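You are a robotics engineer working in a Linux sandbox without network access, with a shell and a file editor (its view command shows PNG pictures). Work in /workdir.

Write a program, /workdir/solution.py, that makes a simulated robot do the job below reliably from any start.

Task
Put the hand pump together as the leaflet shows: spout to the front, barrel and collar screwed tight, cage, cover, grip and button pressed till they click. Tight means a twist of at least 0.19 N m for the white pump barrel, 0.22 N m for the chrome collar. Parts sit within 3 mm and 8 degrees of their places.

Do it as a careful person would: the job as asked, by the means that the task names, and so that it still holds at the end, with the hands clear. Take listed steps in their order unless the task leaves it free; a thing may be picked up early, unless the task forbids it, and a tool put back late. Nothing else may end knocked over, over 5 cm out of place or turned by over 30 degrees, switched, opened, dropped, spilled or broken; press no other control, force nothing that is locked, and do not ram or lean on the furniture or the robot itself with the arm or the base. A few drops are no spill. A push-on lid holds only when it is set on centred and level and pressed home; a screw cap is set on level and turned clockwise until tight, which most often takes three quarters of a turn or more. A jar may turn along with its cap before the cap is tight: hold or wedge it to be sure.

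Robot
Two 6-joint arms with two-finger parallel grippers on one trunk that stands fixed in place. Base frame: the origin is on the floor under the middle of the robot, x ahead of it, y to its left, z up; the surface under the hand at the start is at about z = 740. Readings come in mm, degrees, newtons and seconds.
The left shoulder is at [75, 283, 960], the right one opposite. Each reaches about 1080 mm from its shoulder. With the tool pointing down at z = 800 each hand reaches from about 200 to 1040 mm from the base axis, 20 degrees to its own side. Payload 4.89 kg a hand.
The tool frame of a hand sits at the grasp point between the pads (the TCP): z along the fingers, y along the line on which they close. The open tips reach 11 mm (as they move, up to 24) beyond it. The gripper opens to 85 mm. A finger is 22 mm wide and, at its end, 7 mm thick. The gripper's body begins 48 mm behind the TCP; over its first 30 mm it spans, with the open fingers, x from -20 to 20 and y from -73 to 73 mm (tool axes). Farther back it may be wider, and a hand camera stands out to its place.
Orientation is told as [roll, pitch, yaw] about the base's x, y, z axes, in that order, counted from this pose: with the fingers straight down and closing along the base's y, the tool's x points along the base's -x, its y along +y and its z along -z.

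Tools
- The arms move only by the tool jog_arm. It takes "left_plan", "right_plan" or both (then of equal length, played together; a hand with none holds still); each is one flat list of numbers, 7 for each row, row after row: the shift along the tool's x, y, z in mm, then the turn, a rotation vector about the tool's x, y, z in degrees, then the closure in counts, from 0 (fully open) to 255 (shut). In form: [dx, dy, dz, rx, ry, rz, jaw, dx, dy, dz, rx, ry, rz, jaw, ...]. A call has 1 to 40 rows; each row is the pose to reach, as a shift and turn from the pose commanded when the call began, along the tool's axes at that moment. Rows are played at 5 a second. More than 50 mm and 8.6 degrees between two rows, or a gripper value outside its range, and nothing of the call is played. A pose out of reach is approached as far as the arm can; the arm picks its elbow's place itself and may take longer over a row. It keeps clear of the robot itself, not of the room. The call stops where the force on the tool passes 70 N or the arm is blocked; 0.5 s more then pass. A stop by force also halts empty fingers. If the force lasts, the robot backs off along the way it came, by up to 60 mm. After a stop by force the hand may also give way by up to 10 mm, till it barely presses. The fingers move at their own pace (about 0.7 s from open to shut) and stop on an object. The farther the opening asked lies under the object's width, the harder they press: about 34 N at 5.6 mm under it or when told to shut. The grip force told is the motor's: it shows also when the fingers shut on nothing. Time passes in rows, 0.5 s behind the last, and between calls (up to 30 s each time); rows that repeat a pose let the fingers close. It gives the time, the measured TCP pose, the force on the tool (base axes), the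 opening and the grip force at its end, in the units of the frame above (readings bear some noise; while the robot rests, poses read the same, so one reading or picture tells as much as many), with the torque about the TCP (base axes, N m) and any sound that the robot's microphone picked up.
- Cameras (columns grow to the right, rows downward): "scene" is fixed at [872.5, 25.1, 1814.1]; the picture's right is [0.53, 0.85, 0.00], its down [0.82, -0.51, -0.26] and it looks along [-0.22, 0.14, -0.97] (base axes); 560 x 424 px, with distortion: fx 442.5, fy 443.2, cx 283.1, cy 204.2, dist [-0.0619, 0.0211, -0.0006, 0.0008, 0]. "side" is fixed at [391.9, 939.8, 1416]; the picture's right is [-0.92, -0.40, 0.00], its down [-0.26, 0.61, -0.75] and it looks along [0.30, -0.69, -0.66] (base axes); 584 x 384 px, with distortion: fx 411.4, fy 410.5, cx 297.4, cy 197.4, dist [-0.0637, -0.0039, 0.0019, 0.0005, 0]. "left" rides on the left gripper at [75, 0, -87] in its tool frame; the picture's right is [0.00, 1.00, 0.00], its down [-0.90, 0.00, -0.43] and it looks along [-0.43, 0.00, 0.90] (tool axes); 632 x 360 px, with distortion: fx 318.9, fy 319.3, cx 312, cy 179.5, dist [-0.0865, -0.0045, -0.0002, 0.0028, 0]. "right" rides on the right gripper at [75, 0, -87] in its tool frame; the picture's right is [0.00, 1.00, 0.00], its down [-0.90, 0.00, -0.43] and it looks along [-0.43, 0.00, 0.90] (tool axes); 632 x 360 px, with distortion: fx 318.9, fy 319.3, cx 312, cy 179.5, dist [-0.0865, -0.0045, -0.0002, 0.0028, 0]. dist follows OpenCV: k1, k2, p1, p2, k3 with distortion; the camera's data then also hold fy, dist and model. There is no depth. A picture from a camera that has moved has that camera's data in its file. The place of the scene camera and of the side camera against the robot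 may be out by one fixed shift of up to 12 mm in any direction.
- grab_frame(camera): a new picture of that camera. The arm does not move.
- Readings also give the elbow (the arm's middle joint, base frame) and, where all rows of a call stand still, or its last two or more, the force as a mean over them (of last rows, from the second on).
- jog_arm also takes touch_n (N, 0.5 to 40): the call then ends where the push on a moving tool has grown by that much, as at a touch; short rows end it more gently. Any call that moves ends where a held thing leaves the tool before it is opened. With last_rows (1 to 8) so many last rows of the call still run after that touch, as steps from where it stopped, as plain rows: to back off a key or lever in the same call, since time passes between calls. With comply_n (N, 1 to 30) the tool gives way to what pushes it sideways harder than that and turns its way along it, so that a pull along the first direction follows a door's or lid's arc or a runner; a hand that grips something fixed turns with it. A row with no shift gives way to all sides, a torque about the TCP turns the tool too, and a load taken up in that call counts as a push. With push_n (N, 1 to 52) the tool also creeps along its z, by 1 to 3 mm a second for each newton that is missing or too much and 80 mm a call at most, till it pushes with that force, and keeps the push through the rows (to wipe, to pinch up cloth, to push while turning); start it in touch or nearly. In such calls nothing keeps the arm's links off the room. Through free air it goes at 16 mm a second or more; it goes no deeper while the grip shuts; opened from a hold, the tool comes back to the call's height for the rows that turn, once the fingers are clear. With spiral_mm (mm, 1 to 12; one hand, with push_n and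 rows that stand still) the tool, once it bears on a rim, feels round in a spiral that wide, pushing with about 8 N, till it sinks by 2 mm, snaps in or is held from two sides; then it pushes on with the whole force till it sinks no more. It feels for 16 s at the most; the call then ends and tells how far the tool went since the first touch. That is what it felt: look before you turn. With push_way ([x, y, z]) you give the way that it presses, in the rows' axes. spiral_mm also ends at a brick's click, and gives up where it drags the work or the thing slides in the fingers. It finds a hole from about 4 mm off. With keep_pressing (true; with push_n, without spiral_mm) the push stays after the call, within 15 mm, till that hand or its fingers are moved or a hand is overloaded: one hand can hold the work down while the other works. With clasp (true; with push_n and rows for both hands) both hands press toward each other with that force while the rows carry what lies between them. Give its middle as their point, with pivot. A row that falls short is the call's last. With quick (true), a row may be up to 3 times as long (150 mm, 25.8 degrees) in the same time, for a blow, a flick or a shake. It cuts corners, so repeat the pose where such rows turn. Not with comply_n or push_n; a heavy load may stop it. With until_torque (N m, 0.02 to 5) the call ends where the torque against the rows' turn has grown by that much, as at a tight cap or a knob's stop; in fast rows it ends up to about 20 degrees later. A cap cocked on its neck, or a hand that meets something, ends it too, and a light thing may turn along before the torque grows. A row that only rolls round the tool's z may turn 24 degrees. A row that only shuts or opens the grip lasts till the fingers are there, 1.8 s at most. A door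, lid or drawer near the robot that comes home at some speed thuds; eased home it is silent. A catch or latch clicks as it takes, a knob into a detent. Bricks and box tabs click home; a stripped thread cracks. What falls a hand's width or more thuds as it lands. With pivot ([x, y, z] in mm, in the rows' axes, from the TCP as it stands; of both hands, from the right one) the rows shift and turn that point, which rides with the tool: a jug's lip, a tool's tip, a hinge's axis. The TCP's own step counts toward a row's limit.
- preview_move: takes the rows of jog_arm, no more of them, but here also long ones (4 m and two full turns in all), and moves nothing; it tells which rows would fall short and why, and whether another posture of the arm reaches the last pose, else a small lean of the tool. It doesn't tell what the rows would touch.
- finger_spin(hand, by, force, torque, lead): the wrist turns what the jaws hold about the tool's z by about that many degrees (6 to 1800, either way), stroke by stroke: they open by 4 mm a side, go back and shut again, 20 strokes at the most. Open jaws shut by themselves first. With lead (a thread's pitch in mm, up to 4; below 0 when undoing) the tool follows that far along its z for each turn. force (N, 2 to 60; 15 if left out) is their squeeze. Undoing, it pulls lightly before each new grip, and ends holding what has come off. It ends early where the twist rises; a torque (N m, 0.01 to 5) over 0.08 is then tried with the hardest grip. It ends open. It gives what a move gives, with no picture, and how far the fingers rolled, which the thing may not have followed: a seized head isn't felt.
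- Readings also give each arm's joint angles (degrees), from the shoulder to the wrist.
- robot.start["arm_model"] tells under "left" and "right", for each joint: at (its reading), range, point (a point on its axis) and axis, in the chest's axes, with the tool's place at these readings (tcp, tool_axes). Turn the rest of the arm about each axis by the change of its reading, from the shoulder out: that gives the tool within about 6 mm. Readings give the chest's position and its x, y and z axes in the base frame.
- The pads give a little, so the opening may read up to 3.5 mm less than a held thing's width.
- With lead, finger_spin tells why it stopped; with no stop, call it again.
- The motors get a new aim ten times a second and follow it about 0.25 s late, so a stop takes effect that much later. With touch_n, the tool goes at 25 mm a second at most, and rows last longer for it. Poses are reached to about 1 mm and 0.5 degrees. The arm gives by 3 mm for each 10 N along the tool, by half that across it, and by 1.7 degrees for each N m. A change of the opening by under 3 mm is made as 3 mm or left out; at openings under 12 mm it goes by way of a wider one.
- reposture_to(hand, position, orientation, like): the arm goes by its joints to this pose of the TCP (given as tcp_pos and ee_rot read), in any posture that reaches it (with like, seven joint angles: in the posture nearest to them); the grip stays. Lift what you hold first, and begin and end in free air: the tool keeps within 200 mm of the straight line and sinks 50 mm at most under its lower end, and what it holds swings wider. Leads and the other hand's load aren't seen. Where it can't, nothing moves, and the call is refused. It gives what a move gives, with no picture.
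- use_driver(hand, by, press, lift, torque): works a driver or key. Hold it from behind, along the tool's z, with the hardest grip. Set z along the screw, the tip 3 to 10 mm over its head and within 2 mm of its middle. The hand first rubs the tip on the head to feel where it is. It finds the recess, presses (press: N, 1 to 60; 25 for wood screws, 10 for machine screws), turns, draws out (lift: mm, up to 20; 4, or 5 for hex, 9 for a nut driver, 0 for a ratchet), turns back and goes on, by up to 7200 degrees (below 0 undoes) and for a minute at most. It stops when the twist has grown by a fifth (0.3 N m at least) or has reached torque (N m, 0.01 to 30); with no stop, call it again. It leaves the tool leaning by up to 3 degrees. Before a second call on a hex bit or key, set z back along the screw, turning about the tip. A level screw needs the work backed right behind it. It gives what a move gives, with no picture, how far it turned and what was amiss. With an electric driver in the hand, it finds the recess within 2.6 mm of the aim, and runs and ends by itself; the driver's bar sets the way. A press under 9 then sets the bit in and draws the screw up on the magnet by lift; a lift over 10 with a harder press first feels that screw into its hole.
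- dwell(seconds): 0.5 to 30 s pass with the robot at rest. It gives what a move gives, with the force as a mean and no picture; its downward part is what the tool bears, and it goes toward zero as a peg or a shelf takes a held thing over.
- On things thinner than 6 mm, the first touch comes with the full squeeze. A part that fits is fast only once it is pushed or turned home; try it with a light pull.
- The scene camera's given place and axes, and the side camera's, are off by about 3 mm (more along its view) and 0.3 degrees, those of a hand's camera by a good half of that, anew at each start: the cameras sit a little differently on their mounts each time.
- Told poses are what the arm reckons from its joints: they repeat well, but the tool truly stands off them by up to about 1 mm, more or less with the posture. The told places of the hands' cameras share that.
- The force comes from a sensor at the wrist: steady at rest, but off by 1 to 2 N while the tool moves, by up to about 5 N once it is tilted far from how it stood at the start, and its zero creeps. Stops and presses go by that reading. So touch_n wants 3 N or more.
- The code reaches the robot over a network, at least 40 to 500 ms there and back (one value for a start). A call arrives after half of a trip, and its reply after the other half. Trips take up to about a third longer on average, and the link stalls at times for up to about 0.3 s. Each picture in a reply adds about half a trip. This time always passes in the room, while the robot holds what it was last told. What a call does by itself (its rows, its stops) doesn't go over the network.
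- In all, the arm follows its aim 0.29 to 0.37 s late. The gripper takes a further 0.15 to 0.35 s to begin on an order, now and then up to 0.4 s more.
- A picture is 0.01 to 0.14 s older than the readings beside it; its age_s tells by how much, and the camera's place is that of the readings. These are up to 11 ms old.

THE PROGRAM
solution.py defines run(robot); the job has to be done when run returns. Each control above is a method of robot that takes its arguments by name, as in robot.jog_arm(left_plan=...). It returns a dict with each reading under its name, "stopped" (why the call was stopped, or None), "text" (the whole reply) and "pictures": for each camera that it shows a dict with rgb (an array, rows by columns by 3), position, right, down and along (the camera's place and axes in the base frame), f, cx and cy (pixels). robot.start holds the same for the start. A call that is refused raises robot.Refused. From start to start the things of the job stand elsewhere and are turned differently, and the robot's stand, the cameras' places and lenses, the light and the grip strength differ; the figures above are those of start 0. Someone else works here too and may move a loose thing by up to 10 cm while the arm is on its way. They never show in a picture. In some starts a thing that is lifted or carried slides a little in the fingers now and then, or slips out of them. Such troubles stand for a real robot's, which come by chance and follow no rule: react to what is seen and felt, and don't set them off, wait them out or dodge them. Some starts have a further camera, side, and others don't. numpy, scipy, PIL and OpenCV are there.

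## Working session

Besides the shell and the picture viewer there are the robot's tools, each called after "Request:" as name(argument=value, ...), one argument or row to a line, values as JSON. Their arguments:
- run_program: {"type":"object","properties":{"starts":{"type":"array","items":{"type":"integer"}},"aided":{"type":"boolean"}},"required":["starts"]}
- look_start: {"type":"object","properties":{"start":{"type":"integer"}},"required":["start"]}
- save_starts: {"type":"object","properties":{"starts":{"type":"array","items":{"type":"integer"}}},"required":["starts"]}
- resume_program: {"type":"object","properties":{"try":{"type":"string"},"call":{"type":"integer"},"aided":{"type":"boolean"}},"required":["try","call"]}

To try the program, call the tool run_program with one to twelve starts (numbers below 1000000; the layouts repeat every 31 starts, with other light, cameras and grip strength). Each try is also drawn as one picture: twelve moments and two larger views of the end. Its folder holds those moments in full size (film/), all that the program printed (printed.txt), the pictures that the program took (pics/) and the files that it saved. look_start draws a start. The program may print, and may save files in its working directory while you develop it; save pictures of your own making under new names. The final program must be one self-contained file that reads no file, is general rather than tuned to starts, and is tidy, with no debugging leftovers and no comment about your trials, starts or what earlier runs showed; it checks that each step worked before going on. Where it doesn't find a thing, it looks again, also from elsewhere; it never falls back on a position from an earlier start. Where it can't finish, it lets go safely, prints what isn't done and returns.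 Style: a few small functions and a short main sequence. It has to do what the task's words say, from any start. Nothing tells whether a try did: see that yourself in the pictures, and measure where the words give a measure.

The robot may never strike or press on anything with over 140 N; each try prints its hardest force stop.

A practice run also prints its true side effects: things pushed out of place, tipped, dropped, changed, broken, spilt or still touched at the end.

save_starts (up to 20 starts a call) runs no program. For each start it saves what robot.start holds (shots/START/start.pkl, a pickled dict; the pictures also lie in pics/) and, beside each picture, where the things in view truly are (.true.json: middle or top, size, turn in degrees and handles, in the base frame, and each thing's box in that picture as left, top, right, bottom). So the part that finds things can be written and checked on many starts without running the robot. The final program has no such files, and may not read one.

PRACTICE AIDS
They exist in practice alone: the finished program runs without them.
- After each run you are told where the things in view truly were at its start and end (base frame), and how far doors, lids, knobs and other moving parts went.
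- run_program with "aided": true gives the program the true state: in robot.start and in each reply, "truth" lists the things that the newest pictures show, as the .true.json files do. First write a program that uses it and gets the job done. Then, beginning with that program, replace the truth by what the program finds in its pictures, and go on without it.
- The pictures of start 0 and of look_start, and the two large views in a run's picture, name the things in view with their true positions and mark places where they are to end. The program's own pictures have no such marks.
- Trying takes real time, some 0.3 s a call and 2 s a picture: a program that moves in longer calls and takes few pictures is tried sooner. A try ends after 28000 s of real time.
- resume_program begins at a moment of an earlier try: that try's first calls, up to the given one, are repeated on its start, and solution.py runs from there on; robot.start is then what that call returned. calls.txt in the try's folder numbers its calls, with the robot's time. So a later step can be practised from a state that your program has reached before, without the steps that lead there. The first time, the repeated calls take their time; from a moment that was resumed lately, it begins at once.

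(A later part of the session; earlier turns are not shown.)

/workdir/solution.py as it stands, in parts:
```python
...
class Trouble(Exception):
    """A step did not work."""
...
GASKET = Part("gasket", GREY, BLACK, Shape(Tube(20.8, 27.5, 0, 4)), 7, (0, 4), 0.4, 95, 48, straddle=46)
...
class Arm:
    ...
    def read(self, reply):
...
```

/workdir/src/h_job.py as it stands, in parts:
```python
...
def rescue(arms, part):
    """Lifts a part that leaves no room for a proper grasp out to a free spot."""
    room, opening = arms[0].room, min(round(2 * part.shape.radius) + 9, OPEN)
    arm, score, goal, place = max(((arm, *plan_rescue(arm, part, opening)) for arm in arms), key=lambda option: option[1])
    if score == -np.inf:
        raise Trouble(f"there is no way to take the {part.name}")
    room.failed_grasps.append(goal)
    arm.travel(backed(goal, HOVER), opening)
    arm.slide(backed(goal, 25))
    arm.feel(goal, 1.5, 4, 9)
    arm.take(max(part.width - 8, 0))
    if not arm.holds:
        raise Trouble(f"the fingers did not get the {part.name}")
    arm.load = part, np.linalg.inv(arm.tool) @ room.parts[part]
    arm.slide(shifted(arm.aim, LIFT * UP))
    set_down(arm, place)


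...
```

```bash
cd /workdir; sed -n 339,352p runs/086_start27/log.txt | cut -c1-200; grep -n "def level\|^def carry" -A3 src/*.py | cut -c1-160
```

```text
[381 864s] RESCUE gasket [687.0, -190.0, 750.0] 0
[382 874s]      . jog l 21  [ 674.  -179.8  822.7] [ -0.1 -16.5 -37.7] F [-0.2 -0.6  0. ] w 64.4 0.1 tz 0.05 
[383 876s]      . jog l 2  [ 679.3 -184.8  798.9] [ -0.1 -16.5 -37.2] F [-0.9 -0.4  0.6] w 64.4 0.0 tz 0.07 
[384 878s]      . jog l 6 {'touch_n': 4} [ 684.7 -188.7  776. ] [ -0.1 -16.5 -37.2] F [-0.9 -0.4  0.6] w 64.4 0.0 tz 0.06 
[385 880s]      . jog l 1  [ 685.1 -189.   777.6] [  0.1 -16.7 -37.7] F [0.5 1.1 3.4] w 0.0 38.3 tz 0.05 
[386 881s]      . jog l 1  [ 685.1 -189.   777.6] [  0.1 -16.7 -37.7] F [0.2 1.3 3.4] w 0.0 38.8 tz 0.05 
[386 881s] !! TROUBLE the fingers did not get the gasket ['rescue']
[387 881s] FAILED the fingers did not get the gasket [676.0, -207.0, 750.0] 0
[387 881s] recover left
[388 883s]      . jog l 1  [ 684.8 -189.5  777.8] [  0.1 -16.7 -37.7] F [-2.2 -0.7  4.2] w 7.9 0.0 tz 0.05 
[389 884s]      . jog l 3  [ 675.7 -181.8  813.6] [  0.1 -16.7 -37.7] F [-0.3 -0.4 -0.2] w 7.9 0.0 tz 0.04 
[389 884s] recover right
[390 888s]      . jog l 12  [ 852.3 -105.6  859.8] [ -0.7 -11.8 -29.8] F [-0.6 -0.1  0.3] w 85.3 0.1 tz 0.03 
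[392 894s]      . jog l 22  [ 852.3 -105.6  859.9] [ -5.4  10.3 119.5] F [-0.4 -0.1  0. ] w 85.3 0.1 tz 0.02 
src/a_shapes.py:75:def carry(T, points):
src/a_shapes.py-76-    """Points given in the frame T, told in the outer frame."""
src/a_shapes.py-77-    return np.asarray(points, float) @ np.swapaxes(T[..., :3, :3], -1, -2) + (T[..., None, :3, 3] if T.ndim > 2 else T[:3, 3])
src/a_shapes.py-78-
--
src/d_find.py:16:def level(xy, z):
src/d_find.py-17-    return np.concatenate([xy, np.broadcast_to(z, xy.shape[:-1])[..., None]], -1)
src/d_find.py-18-
src/d_find.py-19-
```

```bash
cd /workdir; python3 - <<'EOF'
p='src/h_job.py'; s=open(p).read()
a='''    if score == -np.inf:
        raise Trouble(f"there is no way to take the {part.name}")
'''
assert a in s
s=s.replace(a,'''    if score == -np.inf or part is GASKET:  # the gasket gives no hold but by its wall
        raise Trouble(f"there is no way to take the {part.name}")
''')
open(p,'w').write(s)
EOF
python3 dev/build.py; awk 'length>135' solution.py | wc -l; head -32 solution.py; cp solution.py dev/final_087.py; cp -r src dev/src_087
python3 - <<'EOF'
import ast,builtins,re
s=open('/workdir/solution.py').read(); t=ast.parse(s)
defs=[n.name for n in ast.walk(t) if isinstance(n,(ast.FunctionDef,ast.ClassDef))]
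print('unused:',[d for d in defs if len(re.findall(r'\b'+d+r'\b',s))<2 and not d.startswith('__')])
EOF
```

```text
1832 lines
0
"""Puts the hand pump together: the left hand fits the parts, the right hand fetches far ones."""
import contextlib
import dataclasses
import functools
import itertools

import cv2
import numpy as np
from scipy.spatial import ConvexHull
from scipy.spatial.transform import Rotation

TABLE = 740.0
UP = np.array([0.0, 0.0, 1.0])
DOWN = np.diag([-1.0, 1.0, -1.0])


class Trouble(Exception):
    """A step did not work."""


class Lost(Exception):
    """A part is nowhere to be seen."""


# ---------------------------------------------------------------- geometry

def norm(v):
    return np.linalg.norm(v, axis=-1)


def unit(v):
    return v / np.maximum(norm(v), 1e-9)[..., None]
unused: []
```

Request:
run_program(
  starts=[2079,2081,2082,2084,2085,2086,2088,2089],
)

```text
start 2079: the program ran to its end; ended at 1621 s after 607 calls; force stops 0; side effects: none; picture: runs/087_start2079/film.png
truly, at the start (base frame, mm): blue valve ball middle [618.0, 74.0, 748.0], turned -35.0 degrees; black gasket middle [951.0, -155.0, 746.0], turned -116.0 degrees; chrome spout middle [747.0, 398.0, 758.0], turned -102.0 degrees; green outlet valve middle [815.0, -274.0, 757.0], turned 136.0 degrees; orange plunger middle [924.0, 71.0, 789.0], turned 155.0 degrees; grey guide bush middle [866.0, 74.0, 748.0], turned -72.0 degrees; red rod seal middle [893.0, -40.0, 750.0], turned 83.0 degrees; yellow ball cage middle [671.0, -167.0, 759.0], turned -87.0 degrees; white pump barrel middle [656.0, 183.0, 785.0], turned -120.0 degrees; chrome valve cover middle [725.0, -213.0, 759.0], turned -163.0 degrees; chrome collar middle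 [802.0, -86.0, 765.0], turned -87.0 degrees; black ribbed grip middle [741.0, 229.0, 750.0], turned -179.0 degrees; grey grip button middle [811.0, -166.0, 763.0], turned -87.0 degrees; small draining board middle [776.0, -163.0, 750.0], turned -87.0 degrees
truly, at the end (base frame, mm): blue valve ball middle [794.0, 80.0, 809.0], turned -17.0 degrees; black gasket middle [795.0, 80.0, 837.0], turned -93.0 degrees; chrome spout middle [760.0, 80.0, 857.0], turned -91.0 degrees; orange plunger middle [795.0, 80.0, 871.0], turned 128.0 degrees; grey guide bush middle [794.0, 80.0, 881.0], turned -96.0 degrees; red rod seal middle [794.0, 80.0, 892.0], turned 75.0 degrees; yellow ball cage middle [794.0, 80.0, 811.0], turned -48.0 degrees; white pump barrel middle [794.0, 80.0, 835.0], turned -110.0 degrees; chrome valve cover middle [738.0, 80.0, 879.0], turned -139.0 degrees; chrome collar middle [794.0, 80.0, 884.0], turned -76.0 degrees; black ribbed grip middle [795.0, 80.0, 918.0], turned -178.0 degrees; grey grip button middle [795.0, 80.0, 929.0], turned -62.0 degrees; red outlet valve middle [679.0, 645.0, 758.0], turned -90.0 degrees; white hose elbow middle [739.0, 600.0, 769.0], turned -90.0 degrees; blue inlet valve middle [679.0, 700.0, 758.0], turned -90.0 degrees; brass thumb nut middle [739.0, 675.0, 755.0], turned -90.0 degrees
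The barrel is tight at 0.61 N m.
The collar is tight at 0.58 N m.
The pump is put together.

start 2081: the program ran to its end; ended at 1510 s after 589 calls; force stops 0; side effects: none; picture: runs/087_start2081/film.png
truly, at the start (base frame, mm): blue valve ball middle [964.0, -41.0, 748.0], turned 155.0 degrees; black gasket middle [873.0, 120.0, 758.0], turned -115.0 degrees; chrome spout middle [792.0, 621.0, 758.0], turned -14.0 degrees; green outlet valve middle [714.0, 216.0, 749.0], turned -88.0 degrees; orange plunger middle [907.0, 206.0, 789.0], turned -163.0 degrees; grey guide bush middle [982.0, 135.0, 748.0], turned -98.0 degrees; red rod seal middle [874.0, 2.0, 750.0], turned 136.0 degrees; yellow ball cage middle [664.0, 25.0, 759.0], turned -88.0 degrees; white pump barrel middle [764.0, 434.0, 767.0], turned 93.0 degrees; chrome valve cover middle [737.0, -53.0, 759.0], turned -88.0 degrees; chrome collar middle [796.0, 105.0, 765.0], turned -88.0 degrees; black ribbed grip middle [656.0, 432.0, 750.0], turned -89.0 degrees; grey grip button middle [805.0, 42.0, 761.0], turned 22.0 degrees; hand pump leaflet middle [947.0, 467.0, 873.0], turned -90.0 degrees; small draining board middle [769.0, 29.0, 750.0], turned -88.0 degrees
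truly, at the end (base frame, mm): black gasket middle [793.0, 230.0, 837.0], turned -102.0 degrees; chrome spout middle [760.0, 229.0, 857.0], turned -89.0 degrees; green outlet valve middle [739.0, 229.0, 876.0], turned -100.0 degrees; orange plunger middle [795.0, 230.0, 871.0], turned -163.0 degrees; grey guide bush middle [794.0, 230.0, 881.0], turned -77.0 degrees; yellow ball cage middle [794.0, 230.0, 811.0], turned -74.0 degrees; white pump barrel middle [794.0, 230.0, 835.0], turned 171.0 degrees; chrome valve cover middle [738.0, 229.0, 879.0], turned -64.0 degrees; chrome collar middle [794.0, 230.0, 884.0], turned -108.0 degrees; black ribbed grip middle [795.0, 230.0, 918.0], turned -110.0 degrees; grey grip button middle [795.0, 230.0, 929.0], turned 94.0 degrees; white hose elbow middle [739.0, 749.0, 769.0], turned -90.0 degrees; red outlet valve middle [679.0, 795.0, 758.0], turned -90.0 degrees
The barrel is tight at 0.72 N m.
The collar is tight at 0.50 N m.
The pump is put together.

start 2082: the program ran to its end; ended at 1403 s after 548 calls; force stops 0; side effects: none; picture: runs/087_start2082/film.png
truly, at the start (base frame, mm): blue valve ball middle [617.0, -69.0, 756.0], turned -112.0 degrees; black gasket middle [842.0, 170.0, 742.0], turned -69.0 degrees; chrome spout middle [653.0, 566.0, 758.0], turned 99.0 degrees; orange plunger middle [562.0, -111.0, 789.0], turned 49.0 degrees; grey guide bush middle [637.0, 257.0, 748.0], turned -172.0 degrees; red rod seal middle [900.0, -154.0, 742.0], turned 127.0 degrees; yellow ball cage middle [639.0, -5.0, 759.0], turned -90.0 degrees; white pump barrel middle [723.0, 383.0, 767.0], turned 107.0 degrees; chrome valve cover middle [722.0, -46.0, 759.0], turned 18.0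 degrees; chrome collar middle [783.0, 86.0, 765.0], turned -50.0 degrees; black ribbed grip middle [620.0, 418.0, 750.0], turned -129.0 degrees; grey grip button middle [779.0, -10.0, 763.0], turned -90.0 degrees; small draining board middle [744.0, -5.0, 750.0], turned -90.0 degrees; hand pump leaflet middle [884.0, 492.0, 873.0], turned -88.0 degrees
truly, at the end (base frame, mm): black gasket middle [744.0, 229.0, 837.0], turned -105.0 degrees; chrome spout middle [710.0, 230.0, 857.0], turned -90.0 degrees; orange plunger middle [745.0, 230.0, 871.0], turned 82.0 degrees; grey guide bush middle [744.0, 230.0, 881.0], turned -166.0 degrees; red rod seal middle [744.0, 230.0, 892.0], turned -147.0 degrees; yellow ball cage middle [744.0, 230.0, 811.0], turned -66.0 degrees; white pump barrel middle [744.0, 230.0, 835.0], turned 164.0 degrees; chrome valve cover middle [689.0, 230.0, 879.0], turned 45.0 degrees; chrome collar middle [744.0, 230.0, 884.0], turned -63.0 degrees; black ribbed grip middle [745.0, 230.0, 918.0], turned -146.0 degrees; grey grip button middle [745.0, 230.0, 929.0], turned -75.0 degrees; white hose elbow middle [689.0, 749.0, 769.0], turned -90.0 degrees; red outlet valve middle [629.0, 795.0, 758.0], turned -90.0 degrees; hand pump leaflet middle [884.0, 492.0, 873.0], turned -88.0 degrees; green pressure sensor middle [754.0, 760.0, 762.0], turned -90.0 degrees; blue inlet valve middle [629.0, 850.0, 758.0], turned -90.0 degrees
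The barrel is tight at 0.60 N m.
The collar is tight at 0.52 N m.
The pump is put together.

start 2084: the program ran to its end; ended at 1286 s after 542 calls; force stops 0; side effects: none; picture: runs/087_start2084/film.png
truly, at the start (base frame, mm): blue valve ball middle [832.0, -264.0, 756.0], turned 101.0 degrees; black gasket middle [890.0, 7.0, 742.0], turned -83.0 degrees; chrome spout middle [655.0, 388.0, 758.0], turned -77.0 degrees; green outlet valve middle [735.0, -252.0, 757.0], turned 148.0 degrees; orange plunger middle [911.0, -163.0, 789.0], turned 41.0 degrees; grey guide bush middle [605.0, -266.0, 756.0], turned 84.0 degrees; red rod seal middle [657.0, -6.0, 742.0], turned -42.0 degrees; yellow ball cage middle [600.0, -181.0, 759.0], turned -45.0 degrees; white pump barrel middle [668.0, 193.0, 785.0], turned -83.0 degrees; chrome valve cover middle [671.0, -211.0, 759.0], turned 37.0 degrees; chrome collar middle [738.0, -105.0, 765.0], turned 96.0 degrees; black ribbed grip middle [642.0, 294.0, 750.0], turned -134.0 degrees; grey grip button middle [749.0, -164.0, 763.0], turned -90.0 degrees; small draining board middle [714.0, -159.0, 750.0], turned -90.0 degrees; hand pump leaflet middle [878.0, 330.0, 873.0], turned -86.0 degrees
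truly, at the end (base frame, mm): black gasket middle [745.0, 81.0, 837.0], turned -103.0 degrees; chrome spout middle [710.0, 80.0, 857.0], turned -91.0 degrees; green outlet valve middle [689.0, 80.0, 876.0], turned -173.0 degrees; orange plunger middle [745.0, 80.0, 871.0], turned 88.0 degrees; grey guide bush middle [744.0, 80.0, 881.0], turned 123.0 degrees; red rod seal middle [744.0, 80.0, 892.0], turned 8.0 degrees; yellow ball cage middle [744.0, 80.0, 811.0], turned -7.0 degrees; white pump barrel middle [744.0, 80.0, 835.0], turned -74.0 degrees; chrome valve cover middle [688.0, 81.0, 879.0], turned 77.0 degrees; chrome collar middle [744.0, 80.0, 884.0], turned 107.0 degrees; black ribbed grip middle [745.0, 80.0, 918.0], turned -127.0 degrees; grey grip button middle [745.0, 80.0, 929.0], turned -54.0 degrees; red outlet valve middle [629.0, 645.0, 758.0], turned -90.0 degrees; white hose elbow middle [689.0, 599.0, 769.0], turned -90.0 degrees; blue inlet valve middle [629.0, 700.0, 758.0], turned -90.0 degrees; brass thumb nut middle [689.0, 675.0, 755.0], turned -90.0 degrees
The barrel is tight at 0.83 N m.
The collar is tight at 0.68 N m.
The pump is put together.

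start 2085: the program ran to its end; ended at 1537 s after 554 calls; force stops 0; side effects: none; picture: runs/087_start2085/film.png
truly, at the start (base frame, mm): blue valve ball middle [562.0, 364.0, 748.0], turned 91.0 degrees; black gasket middle [603.0, 150.0, 742.0], turned -16.0 degrees; chrome spout middle [723.0, 587.0, 758.0], turned -176.0 degrees; green outlet valve middle [920.0, 67.0, 749.0], turned -168.0 degrees; orange plunger middle [578.0, 67.0, 789.0], turned 22.0 degrees; grey guide bush middle [880.0, 187.0, 748.0], turned -36.0 degrees; red rod seal middle [934.0, 20.0, 742.0], turned -71.0 degrees; yellow ball cage middle [639.0, -5.0, 759.0], turned -90.0 degrees; white pump barrel middle [702.0, 359.0, 767.0], turned -151.0 degrees; chrome valve cover middle [713.0, -156.0, 751.0], turned -166.0 degrees; chrome collar middle [774.0, 70.0, 765.0], turned -90.0 degrees; black ribbed grip middle [671.0, 445.0, 750.0], turned -86.0 degrees; grey grip button middle [779.0, -10.0, 763.0], turned -90.0 degrees; small draining board middle [744.0, -5.0, 750.0], turned -90.0 degrees; hand pump leaflet middle [889.0, 489.0, 873.0], turned -91.0 degrees
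truly, at the end (base frame, mm): blue valve ball middle [744.0, 230.0, 809.0], turned 76.0 degrees; black gasket middle [744.0, 231.0, 837.0], turned -9.0 degrees; chrome spout middle [710.0, 230.0, 857.0], turned -89.0 degrees; orange plunger middle [744.0, 230.0, 871.0], turned 43.0 degrees; grey guide bush middle [744.0, 230.0, 881.0], turned -27.0 degrees; red rod seal middle [744.0, 230.0, 892.0], turned -35.0 degrees; yellow ball cage middle [744.0, 230.0, 811.0], turned -66.0 degrees; white pump barrel middle [744.0, 230.0, 835.0], turned 53.0 degrees; chrome valve cover middle [689.0, 229.0, 879.0], turned -139.0 degrees; chrome collar middle [744.0, 230.0, 884.0], turned -90.0 degrees; black ribbed grip middle [744.0, 230.0, 918.0], turned -95.0 degrees; grey grip button middle [744.0, 230.0, 929.0], turned -63.0 degrees; white hose elbow middle [689.0, 749.0, 769.0], turned -90.0 degrees; red outlet valve middle [629.0, 795.0, 758.0], turned -90.0 degrees; hand pump leaflet middle [889.0, 489.0, 873.0], turned -91.0 degrees; green pressure sensor middle [754.0, 760.0, 762.0], turned -90.0 degrees
The barrel is tight at 0.59 N m.
The collar is tight at 0.49 N m.
The pump is put together.

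start 2086: the program ran to its end; ended at 1536 s after 567 calls; force stops 0; side effects: none; picture: runs/087_start2086/film.png
truly, at the start (base frame, mm): blue valve ball middle [621.0, 207.0, 748.0], turned -108.0 degrees; black gasket middle [986.0, -140.0, 742.0], turned 33.0 degrees; chrome spout middle [729.0, 502.0, 758.0], turned -86.0 degrees; green outlet valve middle [700.0, -204.0, 749.0], turned -90.0 degrees; orange plunger middle [721.0, 151.0, 750.0], turned 22.0 degrees; grey guide bush middle [627.0, -53.0, 748.0], turned 20.0 degrees; red rod seal middle [835.0, -98.0, 750.0], turned 90.0 degrees; yellow ball cage middle [718.0, -29.0, 759.0], turned 7.0 degrees; white pump barrel middle [698.0, 236.0, 785.0], turned -115.0 degrees; chrome valve cover middle [754.0, -198.0, 752.0], turned 175.0 degrees; chrome collar middle [833.0, 26.0, 765.0], turned -91.0 degrees; black ribbed grip middle [756.0, 374.0, 750.0], turned -102.0 degrees; grey grip button middle [822.0, -49.0, 763.0], turned -31.0 degrees; hand pump leaflet middle [938.0, 420.0, 873.0], turned -90.0 degrees; small draining board middle [801.0, -48.0, 750.0], turned -91.0 degrees
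truly, at the end (base frame, mm): blue valve ball middle [794.0, 180.0, 809.0], turned -99.0 degrees; black gasket middle [794.0, 180.0, 837.0], turned 57.0 degrees; chrome spout middle [760.0, 180.0, 857.0], turned -89.0 degrees; green outlet valve middle [738.0, 180.0, 876.0], turned -54.0 degrees; orange plunger middle [794.0, 180.0, 871.0], turned 35.0 degrees; grey guide bush middle [794.0, 180.0, 881.0], turned 47.0 degrees; red rod seal middle [794.0, 180.0, 892.0], turned 114.0 degrees; yellow ball cage middle [794.0, 180.0, 811.0], turned 28.0 degrees; white pump barrel middle [794.0, 180.0, 835.0], turned -109.0 degrees; chrome valve cover middle [738.0, 180.0, 879.0], turned 37.0 degrees; chrome collar middle [794.0, 180.0, 884.0], turned -109.0 degrees; black ribbed grip middle [794.0, 180.0, 918.0], turned -117.0 degrees; grey grip button middle [794.0, 180.0, 929.0], turned -4.0 degrees; red outlet valve middle [679.0, 745.0, 758.0], turned -90.0 degrees; white hose elbow middle [739.0, 699.0, 769.0], turned -90.0 degrees; blue inlet valve middle [679.0, 800.0, 758.0], turned -90.0 degrees
The barrel is tight at 0.67 N m.
The collar is tight at 0.59 N m.
The pump is put together.

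start 2088: the program ran to its end; ended at 1629 s after 633 calls; force stops 0; side effects: none; picture: runs/087_start2088/film.png
truly, at the start (base frame, mm): blue valve ball middle [916.0, 128.0, 748.0], turned 121.0 degrees; black gasket middle [945.0, -159.0, 748.0], turned -103.0 degrees; chrome spout middle [719.0, 432.0, 758.0], turned -114.0 degrees; green outlet valve middle [728.0, -91.0, 757.0], turned 72.0 degrees; orange plunger middle [924.0, -79.0, 797.0], turned 174.0 degrees; grey guide bush middle [678.0, 121.0, 748.0], turned 109.0 degrees; red rod seal middle [967.0, 58.0, 742.0], turned -32.0 degrees; yellow ball cage middle [679.0, -114.0, 759.0], turned -90.0 degrees; white pump barrel middle [756.0, 268.0, 767.0], turned -132.0 degrees; chrome valve cover middle [766.0, -160.0, 759.0], turned 94.0 degrees; chrome collar middle [814.0, -38.0, 765.0], turned -90.0 degrees; black ribbed grip middle [650.0, 303.0, 750.0], turned -90.0 degrees; grey grip button middle [819.0, -118.0, 763.0], turned -90.0 degrees; small draining board middle [784.0, -113.0, 750.0], turned -90.0 degrees; hand pump leaflet middle [929.0, 369.0, 873.0], turned -89.0 degrees
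truly, at the end (base frame, mm): chrome spout middle [760.0, 130.0, 857.0], turned -89.0 degrees; green outlet valve middle [739.0, 130.0, 876.0], turned 102.0 degrees; orange plunger middle [795.0, 130.0, 871.0], turned -171.0 degrees; grey guide bush middle [795.0, 130.0, 881.0], turned 120.0 degrees; red rod seal middle [794.0, 130.0, 892.0], turned 46.0 degrees; yellow ball cage middle [794.0, 130.0, 811.0], turned -60.0 degrees; white pump barrel middle [794.0, 130.0, 835.0], turned 43.0 degrees; chrome valve cover middle [738.0, 129.0, 879.0], turned 127.0 degrees; chrome collar middle [794.0, 130.0, 884.0], turned -104.0 degrees; black ribbed grip middle [795.0, 130.0, 918.0], turned -99.0 degrees; grey grip button middle [795.0, 130.0, 929.0], turned -50.0 degrees; red outlet valve middle [679.0, 695.0, 758.0], turned -90.0 degrees; white hose elbow middle [739.0, 649.0, 769.0], turned -90.0 degrees; brass thumb nut middle [739.0, 725.0, 755.0], turned -90.0 degrees; green pressure sensor middle [804.0, 660.0, 762.0], turned -90.0 degrees
The barrel is tight at 0.55 N m.
the seal slipped out of the fingers
The collar is tight at 0.73 N m.
The pump is put together.

start 2089: the program ran to its end; ended at 1476 s after 557 calls; force stops 0; side effects: none; picture: runs/087_start2089/film.png
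truly, at the start (base frame, mm): blue valve ball middle [682.0, -208.0, 756.0], turned -176.0 degrees; black gasket middle [886.0, -81.0, 754.0], turned -147.0 degrees; chrome spout middle [713.0, 417.0, 758.0], turned -38.0 degrees; green outlet valve middle [624.0, -73.0, 757.0], turned 65.0 degrees; orange plunger middle [997.0, -92.0, 789.0], turned -69.0 degrees; grey guide bush middle [877.0, 124.0, 748.0], turned -164.0 degrees; red rod seal middle [797.0, 38.0, 747.0], turned -73.0 degrees; yellow ball cage middle [664.0, -92.0, 759.0], turned -92.0 degrees; white pump barrel middle [665.0, 230.0, 785.0], turned -90.0 degrees; chrome valve cover middle [731.0, -174.0, 759.0], turned -92.0 degrees; chrome collar middle [801.0, -21.0, 765.0], turned -92.0 degrees; black ribbed grip middle [736.0, 286.0, 750.0], turned 88.0 degrees; grey grip button middle [804.0, -102.0, 763.0], turned -92.0 degrees; small draining board middle [769.0, -95.0, 750.0], turned -92.0 degrees; hand pump leaflet middle [938.0, 370.0, 873.0], turned -90.0 degrees
truly, at the end (base frame, mm): blue valve ball middle [794.0, 130.0, 809.0], turned -143.0 degrees; chrome spout middle [760.0, 130.0, 857.0], turned -89.0 degrees; green outlet valve middle [739.0, 129.0, 876.0], turned 89.0 degrees; grey guide bush middle [794.0, 130.0, 881.0], turned -101.0 degrees; red rod seal middle [794.0, 130.0, 892.0], turned -113.0 degrees; yellow ball cage middle [794.0, 130.0, 811.0], turned -56.0 degrees; white pump barrel middle [794.0, 130.0, 835.0], turned -83.0 degrees; chrome valve cover middle [739.0, 130.0, 879.0], turned -65.0 degrees; chrome collar middle [794.0, 130.0, 884.0], turned -105.0 degrees; black ribbed grip middle [795.0, 130.0, 918.0], turned 82.0 degrees; grey grip button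 middle [795.0, 130.0, 929.0], turned -68.0 degrees; red outlet valve middle [679.0, 695.0, 758.0], turned -90.0 degrees; white hose elbow middle [739.0, 649.0, 769.0], turned -90.0 degrees; blue inlet valve middle [679.0, 750.0, 758.0], turned -90.0 degrees; brass thumb nut middle [739.0, 725.0, 755.0], turned -90.0 degrees; green pressure sensor middle [804.0, 660.0, 762.0], turned -90.0 degrees
The barrel is tight at 0.62 N m.
The collar is tight at 0.54 N m.
The pump is put together.
```

```bash
cd /workdir && cmp solution.py dev/final_087.py && echo same && wc -l solution.py && ls runs | tail -12
```

```text
same
1831 solution.py
086_start20
086_start2077
086_start27
086_start3
087_start2079
087_start2081
087_start2082
087_start2084
087_start2085
087_start2086
087_start2088
087_start2089
```

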